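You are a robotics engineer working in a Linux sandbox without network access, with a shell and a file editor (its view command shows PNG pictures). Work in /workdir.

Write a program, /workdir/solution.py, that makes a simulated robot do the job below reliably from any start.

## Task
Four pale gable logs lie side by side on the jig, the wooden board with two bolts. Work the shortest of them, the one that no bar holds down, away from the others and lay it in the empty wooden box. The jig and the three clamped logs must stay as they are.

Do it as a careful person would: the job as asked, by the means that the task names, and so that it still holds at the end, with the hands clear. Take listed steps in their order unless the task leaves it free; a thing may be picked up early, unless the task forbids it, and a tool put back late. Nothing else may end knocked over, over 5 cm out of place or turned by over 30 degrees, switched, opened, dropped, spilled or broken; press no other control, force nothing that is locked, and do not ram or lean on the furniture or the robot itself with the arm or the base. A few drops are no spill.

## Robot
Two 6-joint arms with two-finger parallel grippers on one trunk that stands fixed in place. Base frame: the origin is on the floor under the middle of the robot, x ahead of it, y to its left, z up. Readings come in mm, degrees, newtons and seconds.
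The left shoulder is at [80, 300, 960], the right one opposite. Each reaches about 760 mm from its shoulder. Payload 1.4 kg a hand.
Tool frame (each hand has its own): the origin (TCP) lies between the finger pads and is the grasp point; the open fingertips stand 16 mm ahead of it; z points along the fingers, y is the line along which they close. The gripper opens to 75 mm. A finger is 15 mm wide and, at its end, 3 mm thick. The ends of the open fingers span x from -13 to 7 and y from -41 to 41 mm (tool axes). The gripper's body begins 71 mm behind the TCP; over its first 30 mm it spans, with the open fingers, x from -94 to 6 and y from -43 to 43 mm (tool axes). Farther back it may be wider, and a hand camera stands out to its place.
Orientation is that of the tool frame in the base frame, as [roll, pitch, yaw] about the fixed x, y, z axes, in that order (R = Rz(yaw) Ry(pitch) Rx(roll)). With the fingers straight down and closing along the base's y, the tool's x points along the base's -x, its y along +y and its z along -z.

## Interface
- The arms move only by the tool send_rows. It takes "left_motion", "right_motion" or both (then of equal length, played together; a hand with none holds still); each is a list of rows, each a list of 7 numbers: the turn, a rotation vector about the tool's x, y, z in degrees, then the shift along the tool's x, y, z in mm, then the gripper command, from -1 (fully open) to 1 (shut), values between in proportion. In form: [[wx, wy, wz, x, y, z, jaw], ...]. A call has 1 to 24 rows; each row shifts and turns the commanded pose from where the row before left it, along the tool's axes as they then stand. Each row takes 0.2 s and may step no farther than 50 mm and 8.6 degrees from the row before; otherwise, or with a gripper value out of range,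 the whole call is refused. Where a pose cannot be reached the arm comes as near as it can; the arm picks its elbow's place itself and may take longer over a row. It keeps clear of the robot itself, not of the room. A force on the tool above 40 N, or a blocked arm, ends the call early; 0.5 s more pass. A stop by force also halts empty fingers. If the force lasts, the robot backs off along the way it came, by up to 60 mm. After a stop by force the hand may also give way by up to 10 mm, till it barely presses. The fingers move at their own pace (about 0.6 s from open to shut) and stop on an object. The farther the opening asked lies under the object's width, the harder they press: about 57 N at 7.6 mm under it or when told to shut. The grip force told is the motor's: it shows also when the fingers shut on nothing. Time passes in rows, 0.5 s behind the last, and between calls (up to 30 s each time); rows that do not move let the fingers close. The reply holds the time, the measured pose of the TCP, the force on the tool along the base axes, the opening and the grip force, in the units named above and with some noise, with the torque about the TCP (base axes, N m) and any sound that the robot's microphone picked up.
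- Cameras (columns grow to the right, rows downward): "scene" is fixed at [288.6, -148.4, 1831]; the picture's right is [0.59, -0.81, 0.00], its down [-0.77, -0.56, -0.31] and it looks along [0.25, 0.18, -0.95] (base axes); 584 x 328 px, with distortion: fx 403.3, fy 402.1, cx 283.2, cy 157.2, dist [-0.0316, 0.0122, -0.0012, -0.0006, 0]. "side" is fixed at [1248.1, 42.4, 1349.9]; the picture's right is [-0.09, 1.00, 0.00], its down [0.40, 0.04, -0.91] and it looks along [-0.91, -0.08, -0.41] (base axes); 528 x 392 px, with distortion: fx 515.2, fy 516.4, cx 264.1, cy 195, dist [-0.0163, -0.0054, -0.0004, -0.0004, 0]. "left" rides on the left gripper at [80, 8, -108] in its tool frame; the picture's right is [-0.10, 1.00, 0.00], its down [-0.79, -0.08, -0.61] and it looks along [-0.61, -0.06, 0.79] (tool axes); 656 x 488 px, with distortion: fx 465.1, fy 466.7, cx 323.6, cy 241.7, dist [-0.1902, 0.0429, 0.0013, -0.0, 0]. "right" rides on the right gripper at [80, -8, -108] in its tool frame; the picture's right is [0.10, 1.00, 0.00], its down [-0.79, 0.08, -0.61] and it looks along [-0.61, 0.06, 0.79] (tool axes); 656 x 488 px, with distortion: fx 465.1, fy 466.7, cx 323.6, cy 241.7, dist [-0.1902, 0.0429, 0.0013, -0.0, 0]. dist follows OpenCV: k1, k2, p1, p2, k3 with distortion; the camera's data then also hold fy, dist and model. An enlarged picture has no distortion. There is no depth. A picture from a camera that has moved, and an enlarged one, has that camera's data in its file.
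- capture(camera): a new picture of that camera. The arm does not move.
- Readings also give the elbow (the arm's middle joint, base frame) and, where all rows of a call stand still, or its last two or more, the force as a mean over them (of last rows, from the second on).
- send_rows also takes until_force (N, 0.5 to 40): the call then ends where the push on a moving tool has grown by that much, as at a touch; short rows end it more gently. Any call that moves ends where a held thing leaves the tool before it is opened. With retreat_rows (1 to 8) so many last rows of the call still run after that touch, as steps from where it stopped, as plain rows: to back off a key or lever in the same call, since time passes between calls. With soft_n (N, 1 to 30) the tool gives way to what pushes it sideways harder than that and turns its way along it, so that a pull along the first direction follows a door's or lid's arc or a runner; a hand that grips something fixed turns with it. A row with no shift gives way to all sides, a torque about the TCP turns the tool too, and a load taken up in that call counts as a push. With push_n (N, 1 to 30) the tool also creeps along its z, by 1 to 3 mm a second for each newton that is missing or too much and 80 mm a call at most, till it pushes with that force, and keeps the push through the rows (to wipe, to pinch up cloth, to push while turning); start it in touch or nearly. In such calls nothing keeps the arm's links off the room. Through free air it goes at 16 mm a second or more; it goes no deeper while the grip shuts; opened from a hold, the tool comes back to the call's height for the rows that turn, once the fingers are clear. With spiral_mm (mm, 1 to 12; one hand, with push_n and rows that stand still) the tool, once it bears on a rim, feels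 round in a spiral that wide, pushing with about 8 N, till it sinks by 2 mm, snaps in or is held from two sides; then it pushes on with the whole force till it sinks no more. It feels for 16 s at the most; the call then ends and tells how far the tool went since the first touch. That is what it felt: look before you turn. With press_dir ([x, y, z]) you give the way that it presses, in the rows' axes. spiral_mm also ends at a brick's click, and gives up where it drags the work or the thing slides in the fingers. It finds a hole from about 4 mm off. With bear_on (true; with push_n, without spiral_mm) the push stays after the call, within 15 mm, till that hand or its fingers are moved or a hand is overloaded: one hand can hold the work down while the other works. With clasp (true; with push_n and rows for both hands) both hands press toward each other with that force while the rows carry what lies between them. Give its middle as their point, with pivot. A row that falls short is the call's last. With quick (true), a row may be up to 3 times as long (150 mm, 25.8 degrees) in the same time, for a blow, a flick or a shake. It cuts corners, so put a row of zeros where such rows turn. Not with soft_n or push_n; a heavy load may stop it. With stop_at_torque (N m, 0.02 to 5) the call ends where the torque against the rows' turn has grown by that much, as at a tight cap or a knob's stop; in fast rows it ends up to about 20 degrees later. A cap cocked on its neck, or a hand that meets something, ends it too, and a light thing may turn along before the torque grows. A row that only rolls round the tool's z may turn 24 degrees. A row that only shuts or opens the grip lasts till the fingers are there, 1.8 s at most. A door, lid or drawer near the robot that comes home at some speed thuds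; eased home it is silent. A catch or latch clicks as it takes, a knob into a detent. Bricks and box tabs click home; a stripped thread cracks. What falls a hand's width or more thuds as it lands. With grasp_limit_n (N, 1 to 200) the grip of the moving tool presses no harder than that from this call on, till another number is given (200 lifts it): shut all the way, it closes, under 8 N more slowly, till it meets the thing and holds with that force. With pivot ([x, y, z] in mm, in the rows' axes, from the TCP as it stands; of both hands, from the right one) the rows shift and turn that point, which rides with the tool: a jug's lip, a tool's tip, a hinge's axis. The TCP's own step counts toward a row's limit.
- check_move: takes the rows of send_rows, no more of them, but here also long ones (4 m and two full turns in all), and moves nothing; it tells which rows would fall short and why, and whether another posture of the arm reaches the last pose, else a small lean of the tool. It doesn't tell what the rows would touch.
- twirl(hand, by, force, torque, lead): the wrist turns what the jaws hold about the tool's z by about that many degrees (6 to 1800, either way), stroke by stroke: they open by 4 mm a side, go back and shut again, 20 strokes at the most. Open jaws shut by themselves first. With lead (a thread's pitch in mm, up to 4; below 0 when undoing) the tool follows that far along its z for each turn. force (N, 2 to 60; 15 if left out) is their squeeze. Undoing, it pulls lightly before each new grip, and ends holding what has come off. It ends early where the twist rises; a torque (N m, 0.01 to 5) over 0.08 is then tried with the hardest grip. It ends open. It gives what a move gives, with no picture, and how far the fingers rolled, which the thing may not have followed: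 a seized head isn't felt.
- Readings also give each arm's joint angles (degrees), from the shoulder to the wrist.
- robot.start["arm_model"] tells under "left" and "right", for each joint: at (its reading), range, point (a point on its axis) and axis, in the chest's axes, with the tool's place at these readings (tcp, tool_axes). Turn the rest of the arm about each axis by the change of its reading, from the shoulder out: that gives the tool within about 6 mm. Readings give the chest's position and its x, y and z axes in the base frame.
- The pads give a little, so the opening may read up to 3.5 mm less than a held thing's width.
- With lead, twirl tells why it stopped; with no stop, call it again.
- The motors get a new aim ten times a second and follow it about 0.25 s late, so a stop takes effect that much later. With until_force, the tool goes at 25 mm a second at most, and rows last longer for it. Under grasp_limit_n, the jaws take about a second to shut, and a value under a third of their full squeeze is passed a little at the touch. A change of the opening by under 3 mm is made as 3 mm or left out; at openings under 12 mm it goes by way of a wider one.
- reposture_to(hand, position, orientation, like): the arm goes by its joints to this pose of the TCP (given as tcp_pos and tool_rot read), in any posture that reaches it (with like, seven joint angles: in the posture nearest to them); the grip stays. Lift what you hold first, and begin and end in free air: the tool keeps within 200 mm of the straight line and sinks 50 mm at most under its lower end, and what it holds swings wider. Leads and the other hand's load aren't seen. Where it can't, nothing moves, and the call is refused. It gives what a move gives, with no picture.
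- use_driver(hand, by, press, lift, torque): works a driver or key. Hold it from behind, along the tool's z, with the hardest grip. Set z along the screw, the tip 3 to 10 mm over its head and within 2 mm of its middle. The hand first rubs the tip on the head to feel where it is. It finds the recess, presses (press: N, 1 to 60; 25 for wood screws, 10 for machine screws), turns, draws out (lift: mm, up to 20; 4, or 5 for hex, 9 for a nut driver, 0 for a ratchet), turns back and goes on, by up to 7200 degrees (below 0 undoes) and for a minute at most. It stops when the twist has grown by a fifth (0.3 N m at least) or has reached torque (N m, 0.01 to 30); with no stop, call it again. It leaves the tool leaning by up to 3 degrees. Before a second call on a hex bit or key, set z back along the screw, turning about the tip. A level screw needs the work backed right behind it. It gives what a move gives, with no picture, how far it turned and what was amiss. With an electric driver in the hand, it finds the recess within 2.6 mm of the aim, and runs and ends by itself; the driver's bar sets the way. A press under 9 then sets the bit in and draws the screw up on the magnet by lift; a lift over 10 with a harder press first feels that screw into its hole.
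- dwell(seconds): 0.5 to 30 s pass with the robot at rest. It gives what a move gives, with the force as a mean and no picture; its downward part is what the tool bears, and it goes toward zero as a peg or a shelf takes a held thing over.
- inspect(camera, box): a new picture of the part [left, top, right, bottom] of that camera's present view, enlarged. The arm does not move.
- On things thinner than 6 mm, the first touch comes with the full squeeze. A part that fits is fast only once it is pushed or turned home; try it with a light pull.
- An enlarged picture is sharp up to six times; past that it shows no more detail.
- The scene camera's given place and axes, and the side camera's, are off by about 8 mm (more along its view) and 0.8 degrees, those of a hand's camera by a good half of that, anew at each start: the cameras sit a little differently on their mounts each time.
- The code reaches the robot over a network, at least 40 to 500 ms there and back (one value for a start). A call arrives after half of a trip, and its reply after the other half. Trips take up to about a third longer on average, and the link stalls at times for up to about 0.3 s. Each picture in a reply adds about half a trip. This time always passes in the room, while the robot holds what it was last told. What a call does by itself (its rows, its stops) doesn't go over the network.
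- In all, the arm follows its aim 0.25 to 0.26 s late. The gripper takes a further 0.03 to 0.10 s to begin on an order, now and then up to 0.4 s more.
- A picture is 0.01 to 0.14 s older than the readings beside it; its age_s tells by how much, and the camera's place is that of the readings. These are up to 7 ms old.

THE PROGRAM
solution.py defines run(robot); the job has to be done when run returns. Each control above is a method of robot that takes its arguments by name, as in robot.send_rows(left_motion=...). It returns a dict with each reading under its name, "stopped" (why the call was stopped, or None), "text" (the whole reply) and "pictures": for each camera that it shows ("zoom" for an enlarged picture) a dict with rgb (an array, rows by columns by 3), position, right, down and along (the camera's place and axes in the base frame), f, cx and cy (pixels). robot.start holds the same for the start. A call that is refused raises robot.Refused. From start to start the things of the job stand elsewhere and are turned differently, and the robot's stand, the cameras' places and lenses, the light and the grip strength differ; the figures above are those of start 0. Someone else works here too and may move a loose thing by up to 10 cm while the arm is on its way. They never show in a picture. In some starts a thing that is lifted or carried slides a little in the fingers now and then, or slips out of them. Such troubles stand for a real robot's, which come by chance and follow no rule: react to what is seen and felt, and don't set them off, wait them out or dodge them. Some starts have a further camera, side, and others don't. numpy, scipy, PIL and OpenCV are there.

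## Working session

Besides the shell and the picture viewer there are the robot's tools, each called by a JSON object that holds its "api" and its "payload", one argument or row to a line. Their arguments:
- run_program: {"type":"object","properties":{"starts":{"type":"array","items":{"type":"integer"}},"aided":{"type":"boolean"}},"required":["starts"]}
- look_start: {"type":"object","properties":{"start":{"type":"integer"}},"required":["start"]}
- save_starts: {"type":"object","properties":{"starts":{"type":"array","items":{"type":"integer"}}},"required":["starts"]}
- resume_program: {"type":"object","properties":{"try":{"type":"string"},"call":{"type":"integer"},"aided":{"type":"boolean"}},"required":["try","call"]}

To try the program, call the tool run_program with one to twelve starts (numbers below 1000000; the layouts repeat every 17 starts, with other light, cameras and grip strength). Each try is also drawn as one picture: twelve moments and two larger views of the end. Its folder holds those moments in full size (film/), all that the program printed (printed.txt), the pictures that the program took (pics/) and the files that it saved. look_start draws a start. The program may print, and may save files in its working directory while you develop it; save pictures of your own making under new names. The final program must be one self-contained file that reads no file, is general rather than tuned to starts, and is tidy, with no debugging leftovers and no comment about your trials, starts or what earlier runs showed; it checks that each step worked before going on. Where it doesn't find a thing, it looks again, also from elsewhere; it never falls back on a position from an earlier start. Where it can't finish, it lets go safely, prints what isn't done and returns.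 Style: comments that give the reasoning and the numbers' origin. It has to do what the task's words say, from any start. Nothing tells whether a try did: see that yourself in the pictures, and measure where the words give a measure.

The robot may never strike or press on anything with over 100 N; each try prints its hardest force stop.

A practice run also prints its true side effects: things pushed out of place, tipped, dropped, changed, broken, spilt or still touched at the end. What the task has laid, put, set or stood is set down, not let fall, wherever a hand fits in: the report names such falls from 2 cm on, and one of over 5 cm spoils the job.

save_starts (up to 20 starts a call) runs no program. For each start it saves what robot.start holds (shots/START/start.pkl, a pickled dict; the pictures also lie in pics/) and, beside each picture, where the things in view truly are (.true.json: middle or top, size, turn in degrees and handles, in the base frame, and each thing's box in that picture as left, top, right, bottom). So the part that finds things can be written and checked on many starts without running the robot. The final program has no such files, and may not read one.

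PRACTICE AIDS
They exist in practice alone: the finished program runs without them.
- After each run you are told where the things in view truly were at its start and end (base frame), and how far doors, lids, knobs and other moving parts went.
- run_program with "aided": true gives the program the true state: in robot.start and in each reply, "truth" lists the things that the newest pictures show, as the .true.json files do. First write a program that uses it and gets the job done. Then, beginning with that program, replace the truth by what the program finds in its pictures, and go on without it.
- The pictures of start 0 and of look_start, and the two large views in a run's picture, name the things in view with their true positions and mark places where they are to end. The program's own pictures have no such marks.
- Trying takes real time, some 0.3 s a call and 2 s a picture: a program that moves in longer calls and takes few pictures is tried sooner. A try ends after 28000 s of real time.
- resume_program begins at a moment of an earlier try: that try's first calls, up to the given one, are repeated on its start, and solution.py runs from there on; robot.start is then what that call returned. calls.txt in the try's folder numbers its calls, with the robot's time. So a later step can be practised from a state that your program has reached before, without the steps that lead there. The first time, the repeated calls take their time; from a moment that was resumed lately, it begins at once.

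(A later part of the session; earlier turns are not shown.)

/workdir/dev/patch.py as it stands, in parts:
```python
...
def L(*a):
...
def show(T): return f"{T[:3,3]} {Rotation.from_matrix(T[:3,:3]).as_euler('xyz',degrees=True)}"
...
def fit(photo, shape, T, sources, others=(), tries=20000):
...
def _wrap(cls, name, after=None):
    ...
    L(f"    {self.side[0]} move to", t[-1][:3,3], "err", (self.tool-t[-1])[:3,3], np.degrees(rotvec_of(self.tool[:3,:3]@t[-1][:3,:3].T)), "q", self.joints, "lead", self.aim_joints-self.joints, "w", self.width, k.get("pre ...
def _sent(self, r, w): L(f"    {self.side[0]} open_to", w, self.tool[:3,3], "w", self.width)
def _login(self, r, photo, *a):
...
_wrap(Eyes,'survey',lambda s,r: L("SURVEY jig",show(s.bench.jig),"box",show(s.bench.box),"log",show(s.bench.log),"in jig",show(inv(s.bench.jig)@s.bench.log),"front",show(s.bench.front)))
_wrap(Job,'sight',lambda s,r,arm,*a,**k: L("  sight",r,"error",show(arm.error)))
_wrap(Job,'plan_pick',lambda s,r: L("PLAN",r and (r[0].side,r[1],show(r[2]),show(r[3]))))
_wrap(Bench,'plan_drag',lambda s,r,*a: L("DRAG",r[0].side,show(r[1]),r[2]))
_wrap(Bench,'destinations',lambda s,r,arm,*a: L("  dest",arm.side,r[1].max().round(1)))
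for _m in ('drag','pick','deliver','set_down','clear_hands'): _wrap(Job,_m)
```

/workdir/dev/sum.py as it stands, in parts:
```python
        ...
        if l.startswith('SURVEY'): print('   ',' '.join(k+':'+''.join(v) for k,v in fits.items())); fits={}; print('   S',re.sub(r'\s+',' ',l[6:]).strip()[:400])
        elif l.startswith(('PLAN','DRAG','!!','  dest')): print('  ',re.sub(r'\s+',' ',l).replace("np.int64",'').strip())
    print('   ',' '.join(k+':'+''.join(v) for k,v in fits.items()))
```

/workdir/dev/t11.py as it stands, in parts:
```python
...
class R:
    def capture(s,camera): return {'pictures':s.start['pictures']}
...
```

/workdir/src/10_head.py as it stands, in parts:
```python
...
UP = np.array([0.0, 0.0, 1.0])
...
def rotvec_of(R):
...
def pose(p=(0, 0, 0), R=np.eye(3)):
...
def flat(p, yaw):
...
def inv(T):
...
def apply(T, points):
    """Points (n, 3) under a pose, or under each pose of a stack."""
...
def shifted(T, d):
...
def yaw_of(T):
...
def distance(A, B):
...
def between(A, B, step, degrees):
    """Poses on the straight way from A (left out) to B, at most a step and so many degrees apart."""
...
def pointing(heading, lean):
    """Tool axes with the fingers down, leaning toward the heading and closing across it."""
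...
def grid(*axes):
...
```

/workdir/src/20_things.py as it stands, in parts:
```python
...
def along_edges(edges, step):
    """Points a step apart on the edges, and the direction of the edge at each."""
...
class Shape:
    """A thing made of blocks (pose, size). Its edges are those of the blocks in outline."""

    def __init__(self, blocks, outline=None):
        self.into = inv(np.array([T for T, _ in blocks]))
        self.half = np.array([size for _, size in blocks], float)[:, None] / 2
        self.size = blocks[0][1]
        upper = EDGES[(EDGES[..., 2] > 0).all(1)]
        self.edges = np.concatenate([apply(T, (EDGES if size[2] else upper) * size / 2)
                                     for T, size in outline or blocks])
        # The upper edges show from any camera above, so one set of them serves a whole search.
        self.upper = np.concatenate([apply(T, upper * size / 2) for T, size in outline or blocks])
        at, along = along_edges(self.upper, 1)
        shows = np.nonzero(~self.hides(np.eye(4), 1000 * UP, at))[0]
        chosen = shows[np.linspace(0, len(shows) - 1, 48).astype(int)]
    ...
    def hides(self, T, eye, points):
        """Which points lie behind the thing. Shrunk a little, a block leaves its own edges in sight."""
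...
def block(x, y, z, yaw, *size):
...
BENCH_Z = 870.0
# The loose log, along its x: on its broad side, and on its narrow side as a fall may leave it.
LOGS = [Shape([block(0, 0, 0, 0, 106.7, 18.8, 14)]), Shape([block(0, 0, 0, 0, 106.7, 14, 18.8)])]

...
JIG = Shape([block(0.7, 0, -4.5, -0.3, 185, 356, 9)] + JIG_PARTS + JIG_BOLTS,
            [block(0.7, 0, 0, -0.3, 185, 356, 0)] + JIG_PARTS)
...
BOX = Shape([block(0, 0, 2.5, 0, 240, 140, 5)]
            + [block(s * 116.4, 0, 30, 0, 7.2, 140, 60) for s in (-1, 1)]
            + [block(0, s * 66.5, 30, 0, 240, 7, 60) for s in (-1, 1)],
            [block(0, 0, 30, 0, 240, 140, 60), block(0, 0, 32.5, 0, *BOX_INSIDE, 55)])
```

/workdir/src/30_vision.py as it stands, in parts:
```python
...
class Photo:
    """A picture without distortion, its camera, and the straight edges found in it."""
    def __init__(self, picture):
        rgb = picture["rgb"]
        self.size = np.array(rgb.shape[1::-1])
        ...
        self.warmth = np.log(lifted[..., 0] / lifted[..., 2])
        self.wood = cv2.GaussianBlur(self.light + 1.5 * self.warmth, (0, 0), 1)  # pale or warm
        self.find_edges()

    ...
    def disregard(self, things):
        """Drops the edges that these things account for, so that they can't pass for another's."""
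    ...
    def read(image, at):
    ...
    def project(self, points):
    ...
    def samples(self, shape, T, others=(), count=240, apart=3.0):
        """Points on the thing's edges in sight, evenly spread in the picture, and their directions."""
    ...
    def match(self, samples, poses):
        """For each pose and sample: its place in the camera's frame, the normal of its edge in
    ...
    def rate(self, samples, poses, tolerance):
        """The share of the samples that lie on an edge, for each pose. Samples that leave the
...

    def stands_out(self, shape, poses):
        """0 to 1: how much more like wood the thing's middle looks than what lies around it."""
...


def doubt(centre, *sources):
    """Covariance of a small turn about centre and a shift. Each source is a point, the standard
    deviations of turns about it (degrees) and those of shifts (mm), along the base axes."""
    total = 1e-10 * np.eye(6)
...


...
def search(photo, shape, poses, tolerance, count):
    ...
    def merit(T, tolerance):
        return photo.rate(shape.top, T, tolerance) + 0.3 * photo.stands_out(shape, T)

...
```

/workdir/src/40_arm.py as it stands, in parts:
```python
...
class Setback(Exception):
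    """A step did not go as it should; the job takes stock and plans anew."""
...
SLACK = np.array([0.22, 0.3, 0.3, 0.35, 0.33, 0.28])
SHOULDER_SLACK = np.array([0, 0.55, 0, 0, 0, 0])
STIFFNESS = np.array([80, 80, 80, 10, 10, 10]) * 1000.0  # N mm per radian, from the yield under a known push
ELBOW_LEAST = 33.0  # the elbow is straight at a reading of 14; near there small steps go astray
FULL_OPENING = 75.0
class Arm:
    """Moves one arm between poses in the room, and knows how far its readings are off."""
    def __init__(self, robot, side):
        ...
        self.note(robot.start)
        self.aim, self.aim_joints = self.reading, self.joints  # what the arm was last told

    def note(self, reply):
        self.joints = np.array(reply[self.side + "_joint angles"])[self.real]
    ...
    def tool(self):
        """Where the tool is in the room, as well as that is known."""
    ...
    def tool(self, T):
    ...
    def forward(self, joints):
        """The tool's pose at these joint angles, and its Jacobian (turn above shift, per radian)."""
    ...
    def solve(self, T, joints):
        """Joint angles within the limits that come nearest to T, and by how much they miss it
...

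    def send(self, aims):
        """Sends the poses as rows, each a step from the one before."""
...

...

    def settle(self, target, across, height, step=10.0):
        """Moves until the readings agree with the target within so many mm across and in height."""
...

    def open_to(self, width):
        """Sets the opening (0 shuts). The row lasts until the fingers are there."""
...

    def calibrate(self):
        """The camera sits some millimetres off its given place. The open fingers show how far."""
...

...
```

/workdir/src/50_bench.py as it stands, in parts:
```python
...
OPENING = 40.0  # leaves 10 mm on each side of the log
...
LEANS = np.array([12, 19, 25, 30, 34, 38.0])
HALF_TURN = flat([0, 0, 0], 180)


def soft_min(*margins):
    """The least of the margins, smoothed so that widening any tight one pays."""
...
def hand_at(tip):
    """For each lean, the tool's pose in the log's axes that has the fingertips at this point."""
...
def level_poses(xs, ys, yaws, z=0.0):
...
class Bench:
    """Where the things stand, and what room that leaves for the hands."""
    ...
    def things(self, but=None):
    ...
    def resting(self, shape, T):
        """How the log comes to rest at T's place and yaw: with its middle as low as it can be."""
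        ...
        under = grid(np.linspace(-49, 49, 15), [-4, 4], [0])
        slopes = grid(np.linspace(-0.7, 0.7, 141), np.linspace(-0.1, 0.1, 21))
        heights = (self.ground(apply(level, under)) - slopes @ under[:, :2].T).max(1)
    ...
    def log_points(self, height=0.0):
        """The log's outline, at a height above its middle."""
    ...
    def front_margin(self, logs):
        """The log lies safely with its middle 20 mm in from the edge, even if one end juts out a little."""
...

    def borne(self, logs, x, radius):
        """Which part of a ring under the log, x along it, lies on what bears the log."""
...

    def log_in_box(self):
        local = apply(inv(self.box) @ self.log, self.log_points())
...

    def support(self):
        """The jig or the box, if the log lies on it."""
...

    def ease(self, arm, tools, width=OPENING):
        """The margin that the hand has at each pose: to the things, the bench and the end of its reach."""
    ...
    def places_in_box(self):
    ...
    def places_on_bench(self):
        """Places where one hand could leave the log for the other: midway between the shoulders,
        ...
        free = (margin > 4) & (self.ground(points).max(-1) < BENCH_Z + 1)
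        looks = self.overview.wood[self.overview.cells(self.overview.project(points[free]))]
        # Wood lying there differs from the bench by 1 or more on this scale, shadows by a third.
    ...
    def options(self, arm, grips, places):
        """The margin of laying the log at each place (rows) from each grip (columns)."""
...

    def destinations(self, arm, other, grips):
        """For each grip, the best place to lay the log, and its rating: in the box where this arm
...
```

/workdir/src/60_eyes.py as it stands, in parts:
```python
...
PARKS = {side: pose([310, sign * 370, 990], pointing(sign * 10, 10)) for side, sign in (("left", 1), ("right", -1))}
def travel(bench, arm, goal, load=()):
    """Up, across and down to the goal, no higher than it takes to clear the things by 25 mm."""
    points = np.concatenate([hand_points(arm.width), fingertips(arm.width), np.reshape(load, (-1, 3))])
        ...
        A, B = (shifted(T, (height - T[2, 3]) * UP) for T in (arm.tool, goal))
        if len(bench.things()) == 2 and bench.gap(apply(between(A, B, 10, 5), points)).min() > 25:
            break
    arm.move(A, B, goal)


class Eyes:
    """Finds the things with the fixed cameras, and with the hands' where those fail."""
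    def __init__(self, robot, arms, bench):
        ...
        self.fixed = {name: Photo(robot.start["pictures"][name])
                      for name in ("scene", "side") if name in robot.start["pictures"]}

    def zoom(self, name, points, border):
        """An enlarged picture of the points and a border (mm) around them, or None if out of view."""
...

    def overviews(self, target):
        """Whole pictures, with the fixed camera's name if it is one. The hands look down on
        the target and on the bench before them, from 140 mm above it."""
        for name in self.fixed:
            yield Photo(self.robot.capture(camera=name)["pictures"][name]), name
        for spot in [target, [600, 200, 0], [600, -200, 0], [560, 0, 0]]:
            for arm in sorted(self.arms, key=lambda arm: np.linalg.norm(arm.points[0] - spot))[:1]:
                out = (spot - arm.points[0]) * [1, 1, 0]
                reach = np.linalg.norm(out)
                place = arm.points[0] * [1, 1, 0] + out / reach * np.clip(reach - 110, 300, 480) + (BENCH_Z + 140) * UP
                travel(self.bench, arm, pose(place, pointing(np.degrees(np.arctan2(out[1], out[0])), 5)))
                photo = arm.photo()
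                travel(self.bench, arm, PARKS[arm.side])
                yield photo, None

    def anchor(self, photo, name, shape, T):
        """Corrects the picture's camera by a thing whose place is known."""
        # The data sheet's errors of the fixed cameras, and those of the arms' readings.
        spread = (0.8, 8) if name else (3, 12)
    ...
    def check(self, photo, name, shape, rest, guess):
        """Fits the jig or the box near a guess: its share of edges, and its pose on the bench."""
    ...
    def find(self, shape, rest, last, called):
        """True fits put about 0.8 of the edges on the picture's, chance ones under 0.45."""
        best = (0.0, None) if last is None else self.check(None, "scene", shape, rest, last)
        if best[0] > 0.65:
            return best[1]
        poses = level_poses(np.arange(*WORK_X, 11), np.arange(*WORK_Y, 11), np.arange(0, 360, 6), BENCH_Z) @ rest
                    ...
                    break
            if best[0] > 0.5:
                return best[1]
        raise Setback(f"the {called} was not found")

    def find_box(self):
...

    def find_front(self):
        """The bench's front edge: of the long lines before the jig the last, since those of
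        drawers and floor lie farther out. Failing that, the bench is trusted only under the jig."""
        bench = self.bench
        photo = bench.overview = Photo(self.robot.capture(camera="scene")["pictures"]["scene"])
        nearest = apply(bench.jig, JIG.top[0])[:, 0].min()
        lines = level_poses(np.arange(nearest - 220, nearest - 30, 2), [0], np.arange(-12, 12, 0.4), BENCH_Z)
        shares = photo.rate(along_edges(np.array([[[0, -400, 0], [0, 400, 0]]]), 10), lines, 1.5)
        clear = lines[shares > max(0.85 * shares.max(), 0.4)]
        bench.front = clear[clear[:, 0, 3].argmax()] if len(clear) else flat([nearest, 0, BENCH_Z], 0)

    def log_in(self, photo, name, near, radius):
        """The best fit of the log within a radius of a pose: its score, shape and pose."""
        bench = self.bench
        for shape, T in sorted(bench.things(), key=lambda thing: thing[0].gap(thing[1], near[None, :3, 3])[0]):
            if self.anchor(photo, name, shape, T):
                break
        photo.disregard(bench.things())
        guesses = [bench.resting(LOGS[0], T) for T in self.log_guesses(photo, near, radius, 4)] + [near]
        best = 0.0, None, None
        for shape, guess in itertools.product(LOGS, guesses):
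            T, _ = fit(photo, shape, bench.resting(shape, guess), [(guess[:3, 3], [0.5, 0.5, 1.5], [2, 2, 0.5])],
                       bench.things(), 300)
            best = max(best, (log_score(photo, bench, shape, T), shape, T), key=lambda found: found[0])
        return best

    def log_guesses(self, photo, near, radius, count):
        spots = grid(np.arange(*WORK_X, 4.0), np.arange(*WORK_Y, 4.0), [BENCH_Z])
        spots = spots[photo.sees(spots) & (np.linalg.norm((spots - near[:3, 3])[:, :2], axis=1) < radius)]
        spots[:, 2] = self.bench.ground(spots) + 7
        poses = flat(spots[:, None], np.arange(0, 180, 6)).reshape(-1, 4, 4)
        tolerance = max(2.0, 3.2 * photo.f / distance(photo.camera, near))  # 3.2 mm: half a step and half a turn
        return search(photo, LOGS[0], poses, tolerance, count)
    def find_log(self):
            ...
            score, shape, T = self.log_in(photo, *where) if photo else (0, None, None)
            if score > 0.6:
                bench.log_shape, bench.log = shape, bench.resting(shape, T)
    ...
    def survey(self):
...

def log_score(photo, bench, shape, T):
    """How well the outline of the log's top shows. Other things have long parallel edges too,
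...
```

```bash
cd /workdir && cp -r src dev/src_v2 && python - <<'EOF'
import re
def sub(f, old, new, count=1):
    s=open(f).read()
    assert old in s, (f, old[:60])
    open(f,'w').write(s.replace(old,new,count))
def cut(f, a, b, new):
    s=open(f).read(); i=s.index(a); j=s.index(b,i) if b else len(s)
    open(f,'w').write(s[:i]+new+s[j:])

# ---- things
f='src/20_things.py'
sub(f,'''    """A thing made of blocks (pose, size). Its edges are those of the blocks in outline."""

    def __init__(self, blocks, outline=None):
''','''    """A thing made of blocks (pose, size). Its edges are those of the blocks in outline.
    It differs from its surroundings in being brighter, and by its tint warmer or paler."""

    def __init__(self, blocks, outline=None, tint=1.5):
        self.tint = tint
''')
sub(f,"LOGS = [Shape([block(0, 0, 0, 0, 106.7, 18.8, 14)]), Shape([block(0, 0, 0, 0, 106.7, 14, 18.8)])]",
      "LOGS = [Shape([block(0, 0, 0, 0, 106.7, *section)], tint=-1.0) for section in ((18.8, 14), (14, 18.8))]")

# ---- vision
f='src/30_vision.py'
sub(f,'''        self.wood = cv2.GaussianBlur(self.light + 1.5 * self.warmth, (0, 0), 1)  # pale or warm
''','''        self.smooth = [cv2.GaussianBlur(image, (0, 0), 1) for image in (self.light, self.warmth)]
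''')
cut(f,'    def stands_out(','\n\ndef doubt','''    def tone(self, points, tint):
        cells = self.cells(self.project(points))
        return self.smooth[0][cells] + tint * self.smooth[1][cells]

    def contrast(self, shape, poses, allowance=0.0):
        """By how much the thing's middle outshines what lies around it, each less its allowance."""
        inside, beside = (self.tone(apply(poses, points), shape.tint) for points in (shape.inside, shape.beside))
        return np.sort(inside)[..., 1] - (beside - allowance).mean(-1)
''')
sub(f,"0.3 * photo.stands_out(shape, T)","0.3 * np.tanh(np.maximum(photo.contrast(shape, T), 0))")

# ---- arm
f='src/40_arm.py'
cut(f,'STIFFNESS =','ELBOW_LEAST','')
sub(f,'''        self.aim, self.aim_joints = self.reading, self.joints  # what the arm was last told
''','''        self.aim, self.aim_joints = self.reading, self.joints  # what the arm was last told
        self.aim_known = True
''')
cut(f,'    def send(','    def settle(','''    def send(self, aims, **options):
        """Sends the poses as rows, each a step from the one before."""
        steps = inv([self.aim, *aims[:-1]]) @ aims
        rows = [[*map(float, np.degrees(rotvec_of(S[:3, :3]))), *map(float, S[:3, 3]), self.jaw] for S in steps]
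        for i in range(0, len(rows), 24):
            reply = self.robot.send_rows(**{self.side + "_motion": rows[i:i + 24]}, **options)
            self.note(reply)
            if reply["stopped"]:
                self.aim, self.aim_joints, self.aim_known = self.reading, self.joints, False
                raise Setback(f"the {self.side} arm was stopped: {reply['stopped']}")
        self.aim = aims[-1]

    def renew_aim(self):
        """Rows are relative, and a stop leaves the arm's aim known to some millimetres only.
        Sending it to the very pose it has makes the aim exact again. For free air."""
        aim, angles = self.reading, np.zeros(len(self.real))
        angles[self.real] = self.joints
        self.note(self.robot.reposture_to(
            hand=self.side, position=aim[:3, 3].tolist(), like=angles.tolist(),
            orientation=Rotation.from_matrix(aim[:3, :3]).as_euler("xyz", degrees=True).tolist()))
        self.aim, self.aim_joints, self.aim_known = aim, angles[self.real], True

    def move(self, *targets, step=30.0):
        """Straight from target to target, a step per row (0.2 s), each joint's aim leading by its slack."""
        joints, here, aims = self.joints, self.reading, [self.aim]
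        lead = np.clip(self.aim_joints - joints, -2 * SLACK - SHOULDER_SLACK, 2 * SLACK + SHOULDER_SLACK)
        for target in map(self.as_read, targets):
            for T in between(here, target, step, 5.0):
                before, joints = joints, self.solve(T, joints)[0]
                way = np.sign(joints - before) * (np.abs(joints - before) > 0.08)
                slack = SLACK + SHOULDER_SLACK * abs(np.sin(np.radians(joints[1])))
                lead = np.where((way != 0) & (way * lead < slack), way * slack, lead)
                aim_joints = np.clip(joints + lead, self.low - 2, self.high + 2)
                aims.extend(between(aims[-1], self.forward(aim_joints)[0], 48.0, 8.0))  # a row's limits
            here = target
        self.send(np.array(aims[1:]))
        self.aim_joints = aim_joints

''')
cut(f,'    def open_to(','    def calibrate(','''    def open_to(self, width, force=200.0):
        """Sets the opening (0 shuts); the row lasts until the fingers are there. The arm first
        stops pressing, or it would spring onto the bench when the fingers let go."""
        joints = self.joints
        self.send(between(self.aim, self.reading, 8.0, 2.0))
        self.aim_joints, self.jaw = joints, float(1 - 2 * width / FULL_OPENING)
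        self.send(np.array([self.aim] * 2), grasp_limit_n=force)

''')

# ---- bench
f='src/50_bench.py'
sub(f,"np.linspace(-0.7, 0.7, 141), np.linspace(-0.1, 0.1, 21)","np.linspace(-0.7, 0.7, 141), np.linspace(-0.16, 0.16, 17)")
cut(f,'    def borne(','    def log_in_box','')
cut(f,'    def support(','    def ease(','''    def things_near(self, log):
        """The things with their distances from the log at this pose, nearest first."""
        points = apply(log, self.log_points())
        return sorted(((shape.gap(T, points).min(), shape, T) for shape, T in self.things()), key=lambda t: t[0])

    def grips(self):
        """Tool poses in the log's axes, the tips 1.5 mm above what it lies on."""
        return np.concatenate([hand_at([x, 0, 1.5 - self.log_shape.size[2] / 2]) for x in GRIPS_AT])

''')
sub(f,"HALF_TURN = flat([0, 0, 0], 180)\n","""# The log weighs some 15 g, so it can be held off its middle where that helps the reach. If it then
# swings in the fingers its far end drops further, so such a grip must gain that much more margin.
GRIPS_AT = np.array([-2, -22, 20, -36.0])
GRIP_COSTS = np.repeat(0.1 * np.abs(GRIPS_AT + 2), len(LEANS))
ENDS = flat([0, 0, 0], np.array([0, 180]))  # either end of the log may be the far one
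PUSH = 85.0  # brings the log's near end 40 mm past its neighbour's, which juts out by 35
""")
sub(f,"looks = self.overview.wood[self.overview.cells(self.overview.project(points[free]))]","looks = self.overview.tone(points[free], BOX.tint)")
cut(f,'    def destinations(',None,'''    def picks(self, arm, logs):
        """The margins for gripping the log at these poses: [pose, end, grip]."""
        return self.ease(arm, (logs[:, None] @ ENDS)[:, :, None] @ self.grips()) - GRIP_COSTS

    def destinations(self, arm, other, grips, detour):
        """For each grip, the best place to lay the log, and its rating: in the box, or on the
        bench if the other arm, taking over from there, does better by more than the detour costs."""
        in_box = self.places_in_box()
        logs, rating = in_box[0], self.options(arm, grips, in_box)
        if rating.max() < 14:
            on_bench = self.places_on_bench()
            onward = soft_min(self.picks(other, on_bench[0]), self.options(other, self.grips(), in_box).max(0))
            relay = np.minimum(self.options(arm, grips, on_bench), onward.max((1, 2))[:, None])
            relay += 0.1 * self.options(arm, grips, on_bench).clip(0, 20) - 2  # among equals, the easiest
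            logs, rating = np.concatenate([logs, on_bench[0]]), np.concatenate([rating, relay - detour])
        return logs[rating.argmax(0)], rating.max(0)

    def plan_push(self, arms):
        """The arm, the log's pose with the end to push as the far one, and the tool's pose in
        its axes: shut fingertips behind that end, 3.5 mm above what the log lies on. Leaning
        over the log, the fingers meet it 7 mm before their tips would; 7 more keep them clear."""
        length, _, height = self.log_shape.size
        starts = hand_at([length / 2 + 14, 0, 3.5 - height / 2])
        ways = (self.log @ ENDS)[:, None] @ pose(np.outer(np.linspace(0, PUSH, 9), [-1, 0, 0]))
        ahead = self.gap(apply(ways, [[-length / 2, 0, height / 2 - 4]]), sideways=True).min((1, 2))
        room = np.minimum(3 * ahead, self.front_margin(ways[:, -1]) + 10)
        margins = np.array([soft_min(self.ease(arm, ways[:, :, None] @ starts, 0).min(1), room[:, None])
                            for arm in arms])
        if margins.max() < 0:
            raise Setback("no hand can get at the log")
        arm, end, lean = np.unravel_index(margins.argmax(), margins.shape)
        return arms[arm], ways[end, 0], starts[lean]


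''')

# ---- eyes
f='src/60_eyes.py'
sub(f,"clear the things by 25 mm","clear the things by 32 mm:\n    a log that swings in the fingers hangs about that much lower.")
sub(f,'lower.."""','lower."""')
sub(f,".min() > 25:\n            break\n    arm.move(A, B, goal)\n",".min() > 32:\n            break\n    arm.move(A, B, goal)\n    if not arm.aim_known:\n        arm.renew_aim()\n")
sub(f,'''for name in ("scene", "side") if name in robot.start["pictures"]}
''','''for name in ("scene", "side") if name in robot.start["pictures"]}
        self.shares = {}  # how well each thing fitted when it was found
''')
cut(f,'    def overviews(','    def anchor(','''    def overviews(self, target):
        """Whole pictures, with the fixed camera's name if it is one. Then the nearer hand, if it
        is free, looks from 140 mm above the bench at the target, and left, right and ahead."""
        for name in self.fixed:
            yield Photo(self.robot.capture(camera=name)["pictures"][name]), name
        for spot in np.array([target, [600, 200, 0], [600, -200, 0], [560, 0, 0]]):
            arm = min(self.arms, key=lambda arm: np.linalg.norm(arm.points[0] - spot))
            if any(distance(each.tool, PARKS[each.side]) > 30 for each in self.arms):
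                return
            out = (spot - arm.points[0]) * [1, 1, 0]
            reach = np.linalg.norm(out)
            place = arm.points[0] * [1, 1, 0] + out / reach * np.clip(reach - 110, 300, 480) + (BENCH_Z + 140) * UP
            travel(self.bench, arm, pose(place, pointing(np.degrees(np.arctan2(out[1], out[0])), 5)))
            photo = arm.photo()
            travel(self.bench, arm, PARKS[arm.side])
            yield photo, None

''')
sub(f,'''"""True fits put about 0.8 of the edges on the picture's, chance ones under 0.45."""
        best = (0.0, None) if last is None else self.check(None, "scene", shape, rest, last)
        if best[0] > 0.65:
''','''"""True fits put 0.6 to 0.85 of the edges on the picture's, chance ones under 0.45."""
        best = (0.0, None) if last is None else self.check(None, "scene", shape, rest, last)
        if best[0] > 0.92 * self.shares.get(shape, 1):
''')
sub(f,'''            if best[0] > 0.5:
                return best[1]
''','''            if best[0] > 0.5:
                self.shares[shape] = best[0]
                return best[1]
''')
cut(f,'    def find_front(','    def log_guesses(','''    def find_front(self):
        """The bench's front edge: of the long lines before the jig the last, since those of
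        drawers and floor lie farther out. Failing that, the bench is trusted only under the jig."""
        bench = self.bench
        bench.overview = Photo(self.robot.capture(camera="scene")["pictures"]["scene"])
        nearest, y = apply(bench.jig, JIG.top[0])[:, 0].min(), bench.jig[1, 3] - 100
        lines = level_poses(np.arange(nearest - 180, nearest - 30, 1.5), [y], np.arange(-12, 12, 0.3), BENCH_Z)
        line = along_edges(np.array([[[0, -200, 0], [0, 200, 0]]]), 6)
        for name in self.fixed:
            photo = self.zoom(name, apply(flat([nearest - 90, y, BENCH_Z], 0), line[0]), 60)
            clear = lines[photo.rate(line, lines, 2) > 0.5] if photo else []
            if len(clear):
                bench.front = clear[clear[:, 0, 3].argmax()]
                return
        bench.front = flat([nearest, 0, BENCH_Z], 0)

    def log_in(self, photo, name, near, radius):
        """The best fit of the log within a radius of a pose: its score, shape and pose."""
        bench = self.bench
        any(self.anchor(photo, name, shape, T) for _, shape, T in bench.things_near(near))
        photo.disregard(bench.things())
        # The long edges fix a guess well across the log, but hardly along it.
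        slides = pose(grid(np.arange(-18, 19, 1.5), np.arange(-3, 3.1, 1.5), [0]))
        best = 0.0, None, None
        for shape, guess in itertools.product(LOGS, [*self.log_guesses(photo, near, radius, 5), near]):
            poses = bench.resting(shape, guess) @ slides
            T = bench.resting(shape, poses[log_scores(photo, bench, shape, poses).argmax()])
            T, _ = fit(photo, shape, T, [(T[:3, 3], [1, 1, 1.5], [1.5, 1.5, 0.5])], bench.things(), 300)
            best = max(best, (log_scores(photo, bench, shape, T[None])[0], shape, T), key=lambda found: found[0])
        return best

''')
sub(f,"if score > 0.6:","if score > 0.55:")
cut(f,'def log_score(',None,'''def log_scores(photo, bench, shape, poses):
    """How well the log's top shows at each of some poses close together. Other things have long
    parallel edges too, so the short ends weigh nearly as much as the sides, and enough of both
    must be in sight. And the log is paler than anything but the jig, which is of the same wood."""
    T = poses[len(poses) // 2]
    at, along = along_edges(shape.upper, 1.5)
    _, _, miss, trust, shows = photo.match((at, along), poses)
    for other, where in bench.things():
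        shows = shows & ~other.hides(where, photo.camera[:3, 3], apply(T, at))
    tolerance = max(1.5, photo.f / distance(photo.camera, T))  # the edges are rounded by about 1 mm
    weight = np.where(np.abs(along[:, 0]) > 0.5, 1.0, 3.5) * shows
    found = trust / (1 + (np.linalg.norm(miss, axis=-1) / tolerance) ** 4)
    outline = (weight * found).sum(-1) / np.maximum(weight.sum(-1), 0.8 * len(at))
    on_jig = JIG.gap(bench.jig, apply(T, shape.beside)) < 20
    return outline * np.clip(4 * photo.contrast(shape, poses, 0.8 * on_jig), 0, 1)


''')
EOF
cat > src/70_job.py <<'EOF'
# --------------------------------------------------------------------------- the job
def backed(T, mm):
    """The tool drawn back along its fingers; what they aim at stays in the camera's view."""
    return T @ pose([0, 0, -mm])


class Job:
    def __init__(self, robot):
        self.arms = [Arm(robot, "left"), Arm(robot, "right")]
        self.bench = Bench()
        self.eyes = Eyes(robot, self.arms, self.bench)
        self.carrier = None  # the arm that has gripped the log
        self.grip = None     # its tool's pose in the log's axes
        self.origin = None   # its tool's pose just above where it took the log
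        self.place = None    # where the log is to be laid
        self.detour = 3.0    # the margin that handing the log on must gain
        self.laid = False    # whether the log was last let go on purpose, lying down

    def other(self, arm):
        return self.arms[arm is self.arms[0]]

    def holding(self):
        """Whether the log is still between the fingers; they read up to 3.5 mm less than its width."""
        return self.carrier is not None and 9 < self.carrier.width < 23

    def load(self):
        """The underside of the log in the carrier's tool axes."""
        return apply(inv(self.grip), self.bench.log_points(-self.bench.log_shape.size[2] / 2))

    def rise(self, arm, mm):
        arm.move(shifted(arm.tool, mm * UP), step=8)

    def clear_hands(self):
        """Takes the empty hands out of the fixed cameras' way, and opens them."""
        self.carrier = None
        for arm in self.arms:
            if distance(arm.tool, PARKS[arm.side]) > 30:
                if arm.tool[2, 3] < BENCH_Z + 40:
                    self.rise(arm, 40)
                travel(self.bench, arm, PARKS[arm.side])
            if arm.width < FULL_OPENING - 3:
                arm.open_to(FULL_OPENING)
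            if arm.true_mount is None:
                arm.calibrate()

    def sight(self, arm, photo, shape, T, spread, least=0.35):
        """Corrects where the hand is by a thing in its picture, if so many of its edges fit.
        The spread is how far the hand may be off, in degrees and mm. Returns the share, or 0."""
        seen, share = fit(photo, shape, T, [(arm.tool[:3, 3], *spread)], self.bench.things(but=shape))
        if share < least:
            return 0.0
        correction = T @ inv(seen)
        arm.tool, photo.camera = correction @ arm.tool, correction @ photo.camera
        return share

    def take_bearings(self, arm, photo, log, spread):
        """Sights the nearest thing that shows well, and returns its distance from the log."""
        for gap, shape, T in self.bench.things_near(log):
            in_view = len(photo.samples(shape, T, self.bench.things(but=shape))[0]) > 120
            if in_view and self.sight(arm, photo, shape, T, spread, 0.4):
                return gap
        return np.inf

    def approach(self, arm, aim):
        """Brings the hand to a pose given in the log's axes. The readings are off by some degrees
        and millimetres that change with the posture, so it looks three times on the way in;
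        this also tells if someone has moved the log."""
        bench = self.bench
        travel(bench, arm, backed(bench.log @ aim, 90))
        for back, spread in ((90, (3, 13)), (48, (1.5, 5)), (22, (1, 3))):
            arm.settle(backed(bench.log @ aim, back), 2 + back / 10, 3 + back / 10)
            photo = arm.photo()
            gap = self.take_bearings(arm, photo, bench.log, spread)
            if gap < 40:  # a thing that near places the hand well, so what is left is the log's error
                seen, share = fit(photo, bench.log_shape, bench.log,
                                  [(bench.log[:3, 3], [2, 2, 1.5], [2.5, 2.5, 1])], bench.things(), 3000)
                bench.log = seen if share > 0.35 else bench.log
            else:  # a far one tells the hand's axes well, but not its place
                share = self.sight(arm, photo, bench.log_shape, bench.log, (0.7, 7) if gap < np.inf else spread)
            if share < 0.35:
                raise Setback("the log is not where it was seen")
        arm.settle(backed(bench.log @ aim, 22), 3, 6)
        arm.move(backed(bench.log @ aim, 6), step=5)
        if arm.settle(bench.log @ aim, 3, 2.5, step=4)[2] > 7:
            raise Setback("the fingers did not get down to the log")

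    def push(self):
        """Draws the log out of the row along its length, with the shut fingertips hooked behind
        its far end. That takes no friction, and too little force to shift the jig. As it
        passes the board's slanting edge, the log veers away from its neighbours."""
        bench = self.bench
        arm, bench.log, start = bench.plan_push(self.arms)
        arm.open_to(0)
        self.approach(arm, start)
        way = -bench.log[:3, 0]
        arm.move(shifted(bench.log @ start, PUSH * way), step=4)
        bench.log = shifted(bench.log, 0.7 * PUSH * way)  # where to look for it first
        self.rise(arm, 35)

    def plan_pick(self):
        """The rating, arm, log's pose, grip and destination of the best plan, or None if the
        fingers have no room."""
        bench, plans = self.bench, []
        for arm in self.arms:
            picks = bench.picks(arm, bench.log[None])[0]
            if picks.max() > 3:
                places, ratings = bench.destinations(arm, self.other(arm), bench.grips(), self.detour)
                totals = np.where(picks > 3, soft_min(picks, ratings), -np.inf)
                end, i = np.unravel_index(totals.argmax(), totals.shape)
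                plans.append((totals.max(), arm, bench.log @ ENDS[end], bench.grips()[i], places[i]))
        return max(plans, key=lambda plan: plan[0], default=None)

    def pick(self, arm, log, grip, place):
        self.bench.log = log
        arm.open_to(OPENING)
        self.approach(arm, grip)
        self.carrier, self.grip, self.place, self.laid = arm, grip, place, False
        self.origin = shifted(arm.tool, 35 * UP)
        arm.open_to(0)
        if not self.holding():
            raise Setback("the fingers missed the log")
        arm.move(self.origin, step=8)

    def look_at_load(self, photo):
        """Finds how the log sits in the fingers: it may have slid along itself or swung between them."""
        if not self.holding():
            raise Setback("the log slipped out of the fingers")
        camera, photo.camera = photo.camera, self.grip @ self.carrier.true_mount
        seen, share = fit(photo, self.bench.log_shape, np.eye(4), [(self.grip[:3, 3], [3, 6, 2], [8, 1, 3])], tries=6000)
        photo.camera = camera
        if share > 0.35:
            self.grip = shifted(self.grip, -seen[:3, 3] * [1, 0, 0])

    def plan_anew(self):
        """Backs off with the log, looks where the box is now, and chooses a place for this grip."""
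        arm = self.carrier
        self.rise(arm, 20)
        travel(self.bench, arm, self.origin, self.load())
        self.eyes.find_box()
        places, ratings = self.bench.destinations(arm, self.other(arm), self.grip[None], self.detour)
        self.place = places[0]

    def deliver(self):
        """Carries the log to its place, looks again from above it, and sets it down."""
        bench, arm = self.bench, self.carrier
        place, self.place = self.place, None  # if this fails, the place is chosen anew
        into_box = BOX.gap(bench.box, place[None, :3, 3])[0] < 12
        looks = ((90, (3, 12)), (35, (1.5, 4))) if into_box else ((35, (2, 8)),)
        bench.log = place
        travel(bench, arm, shifted(place @ self.grip, looks[0][0] * UP), self.load())
        for height, spread in looks:
            arm.settle(shifted(place @ self.grip, height * UP), 4, 4 + height / 15, step=7)
            photo = arm.photo()
            self.look_at_load(photo)
            if not into_box:
                self.take_bearings(arm, photo, place, spread)
            elif not self.box_is_there(arm, photo, spread):
                raise Setback("the box is not where it was seen")
            arm.settle(shifted(place @ self.grip, height * UP), 4, 4 + height / 15, step=7)
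        self.set_down(place @ self.grip)
        self.detour += 0 if into_box else 4  # so that the hands don't pass it to and fro

    def box_is_there(self, arm, photo, spread):
        """Sights the box. Moved along a wall, it would still fit fairly well at its old place,
        so this also makes sure that it fits no better within 10 cm of it."""
        box, others = self.bench.box, self.bench.things(but=BOX)
        share = self.sight(arm, photo, BOX, box, spread)
        seen, better = fit(photo, BOX, box, [(arm.tool[:3, 3], *spread), (box[:3, 3], [0, 0, 8], [45, 45, 0])], others)
        return share > 0 and (better < share + 0.05 or distance(seen, box) < 15)

    def set_down(self, target):
        """Lowers the log at 15 mm a second until something bears it, and only then lets go. The
        arm is soft (about 6 mm a newton), so it shows the touch by staying above its aim."""
        arm = self.carrier
        for depth in (10, 20, 30):
            aim = shifted(target, -depth * UP)
            arm.move(aim, step=3)
            if arm.tool[2, 3] > aim[2, 3] + 6:
                break
        if arm.tool[2, 3] > target[2, 3] + 5:  # it has swung and touches with one end; held lightly, it turns flat
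            arm.open_to(0, force=4)
            arm.move(aim, step=3)
        if arm.tool[2, 3] > target[2, 3] + 20:
            arm.open_to(0)
            raise Setback("something is in the way of the log")
        self.carrier, self.laid = None, True
        arm.open_to(OPENING - 4)
        self.rise(arm, 40)

    def step(self):
        """Does what is due as things stand; true once the log is seen in the box with the hands away."""
        if self.holding():
            if self.place is None:
                self.plan_anew()
            self.deliver()
            return False
        self.clear_hands()
        self.eyes.survey()
        in_box = self.bench.log_in_box()
        if in_box and self.laid:
            return True
        plan = self.plan_pick()
        if in_box and (plan is None or plan[0] < 8):  # it fell in, and taking it up again would risk more
            return True
        if plan:
            self.pick(*plan[1:])
        else:
            self.push()
        return False

    def give_up(self):
        """Lays a log that is still held back where it was taken from, and clears the hands."""
        if self.holding():
            self.rise(self.carrier, 20)
            travel(self.bench, self.carrier, self.origin, self.load())
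            self.set_down(shifted(self.origin, -35 * UP))
        self.clear_hands()


def run(robot):
    """Six steps do the job when nothing goes wrong; the rest is for setbacks."""
    job, setbacks = Job(robot), []
    for _ in range(24):
        try:
            if job.step():
                print("The shortest log lies in the box.")
                return
        except (Setback, robot.Refused) as setback:
            print("Setback:", setback)
            setbacks.append(str(setback))
            if setbacks.count(setbacks[-1]) > 4:
                break
    for _ in range(3):
        try:
            job.give_up()
            break
        except (Setback, robot.Refused) as setback:
            print("Setback:", setback)
    print("Not done: the shortest log was not seen lying in the box.")
EOF
python - <<'EOF'
s=open('/workdir/dev/patch.py').read()
s=s.replace('''r and (r[0].side,r[1],show(r[2]),show(r[3]))''','''r and (round(float(r[0]),1),r[1].side,round(float(yaw_of(r[2]))),show(r[3]),show(r[4]))''')
s=s.replace('''_wrap(Bench,'plan_drag',lambda s,r,*a: L("DRAG",r[0].side,show(r[1]),r[2]))''','''_wrap(Bench,'plan_push',lambda s,r,*a: L("PUSH",r[0].side,show(r[1]),show(r[2])))''')
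s=s.replace("('drag','pick','deliver','set_down','clear_hands')","('push','pick','deliver','set_down','clear_hands','plan_anew','give_up')")
s=s.replace('''def _sent(self, r, w): L(f"    {self.side[0]} open_to", w,''','''def _sent(self, r, w, **k): L(f"    {self.side[0]} open_to", w, k,''')
s=s.replace('''L("  sight",r,"error"''','''L("  sight",round(float(r),2),"error"''')
s+='''
_wrap(Arm,'renew_aim',lambda s,r: L("  renew_aim lead", s.aim_joints-s.joints))
_wrap(Job,'look_at_load',lambda s,r,*a: L("  LOAD grip", show(s.grip), "tool", show(s.carrier.tool)))
_run = run
class _Spy:
    def __init__(self, robot): self._r = robot; self._last = {}
    def __getattr__(self, name):
        f = getattr(self._r, name)
        if name not in ("capture", "inspect", "send_rows"): return f
        def call(**k):
            r = f(**k)
            if name != "send_rows":
                for t in r.get("truth") or []:
                    if t["name"] in ("shortest gable log", "kit box") and "centre" in t:
                        v = (t["centre"], t.get("yaw"), t.get("tilt"), t.get("foot_top_z"))
                        if v != self._last.get(t["name"]): L("TRUE", f"t={r['time_s']}", t["name"], *v)
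                        self._last[t["name"]] = v
            elif "eard" in r["text"] or "sound" in r["text"]: L("TEXT", r["text"][:500].replace("\\n", " "))
            return r
        return call
def run(robot): _run(_Spy(robot))
'''
open('/workdir/dev/patch.py','w').write(s)
s=open('/workdir/dev/sum.py').read()
s=s.replace("('PLAN','DRAG','!!','  dest')","('PLAN','PUSH','!!','TRUE','TEXT')")
s=s.replace("""print('   S',re.sub(r'\\s+',' ',l[6:]).strip()[:400])""","""print('   S',re.sub(r'jig \\[.*?box','box',re.sub(r'\\s+',' ',l[6:]),1).strip()[:400])""")
s=s.replace(""".replace("np.int64",'').strip())""",""".replace("np.int64",'').strip()[:200])""")
open('/workdir/dev/sum.py','w').write(s)
EOF
dev/build.sh dev; cat dev/t10.py
```

```text
1272 solution.py
exec(open('dev/vt.py').read())
class R: pass
for s in range(17):
    r=R(); r.start=pickle.load(open(f'shots/{s}/start.pkl','rb')); arms=[Arm(r,'left'),Arm(r,'right')]
    b=Bench(); b.jig,b.box=truth(s); b.front=flat([b.jig[0,3]-189,0,870],0); b.overview=Photo(r.start['pictures']['scene']); b.overview.wood*=0
    t=time.time()
    home=b.resting(LOGS[0],b.jig@LOG_IN_ROW); b.log=b.jig@shifted(LOG_IN_ROW,[0,-52,0])
    pk=b.picks(arms,b.log[None])[:,:,0]
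    L,m=b.destinations(arms[0],arms[1],b.grips()); tot=np.minimum(m,pk[0,0]); i=tot.argmax()
    d=b.options(arms[0],b.grips(),b.places_in_box()).max(0); dr=b.options(arms[1],b.grips(),b.places_in_box()).max(0)
    print(s,'jig',b.jig[:2,3],'box',b.box[:2,3],round(yaw_of(b.box)),'Ldirect',d.max().round(1),'R',dr.max().round(1),LEANS[dr.argmax()%6],dr.argmax()//6,'->',LEANS[i%6],i//6,'pick',pk[0,0,i].round(1),L[i][:3,3],round(yaw_of(L[i])),m[i].round(1),round(time.time()-t,1))
print(show(home),show(b.jig@LOG_IN_ROW),b.picks(arms,home[None]).max())
```

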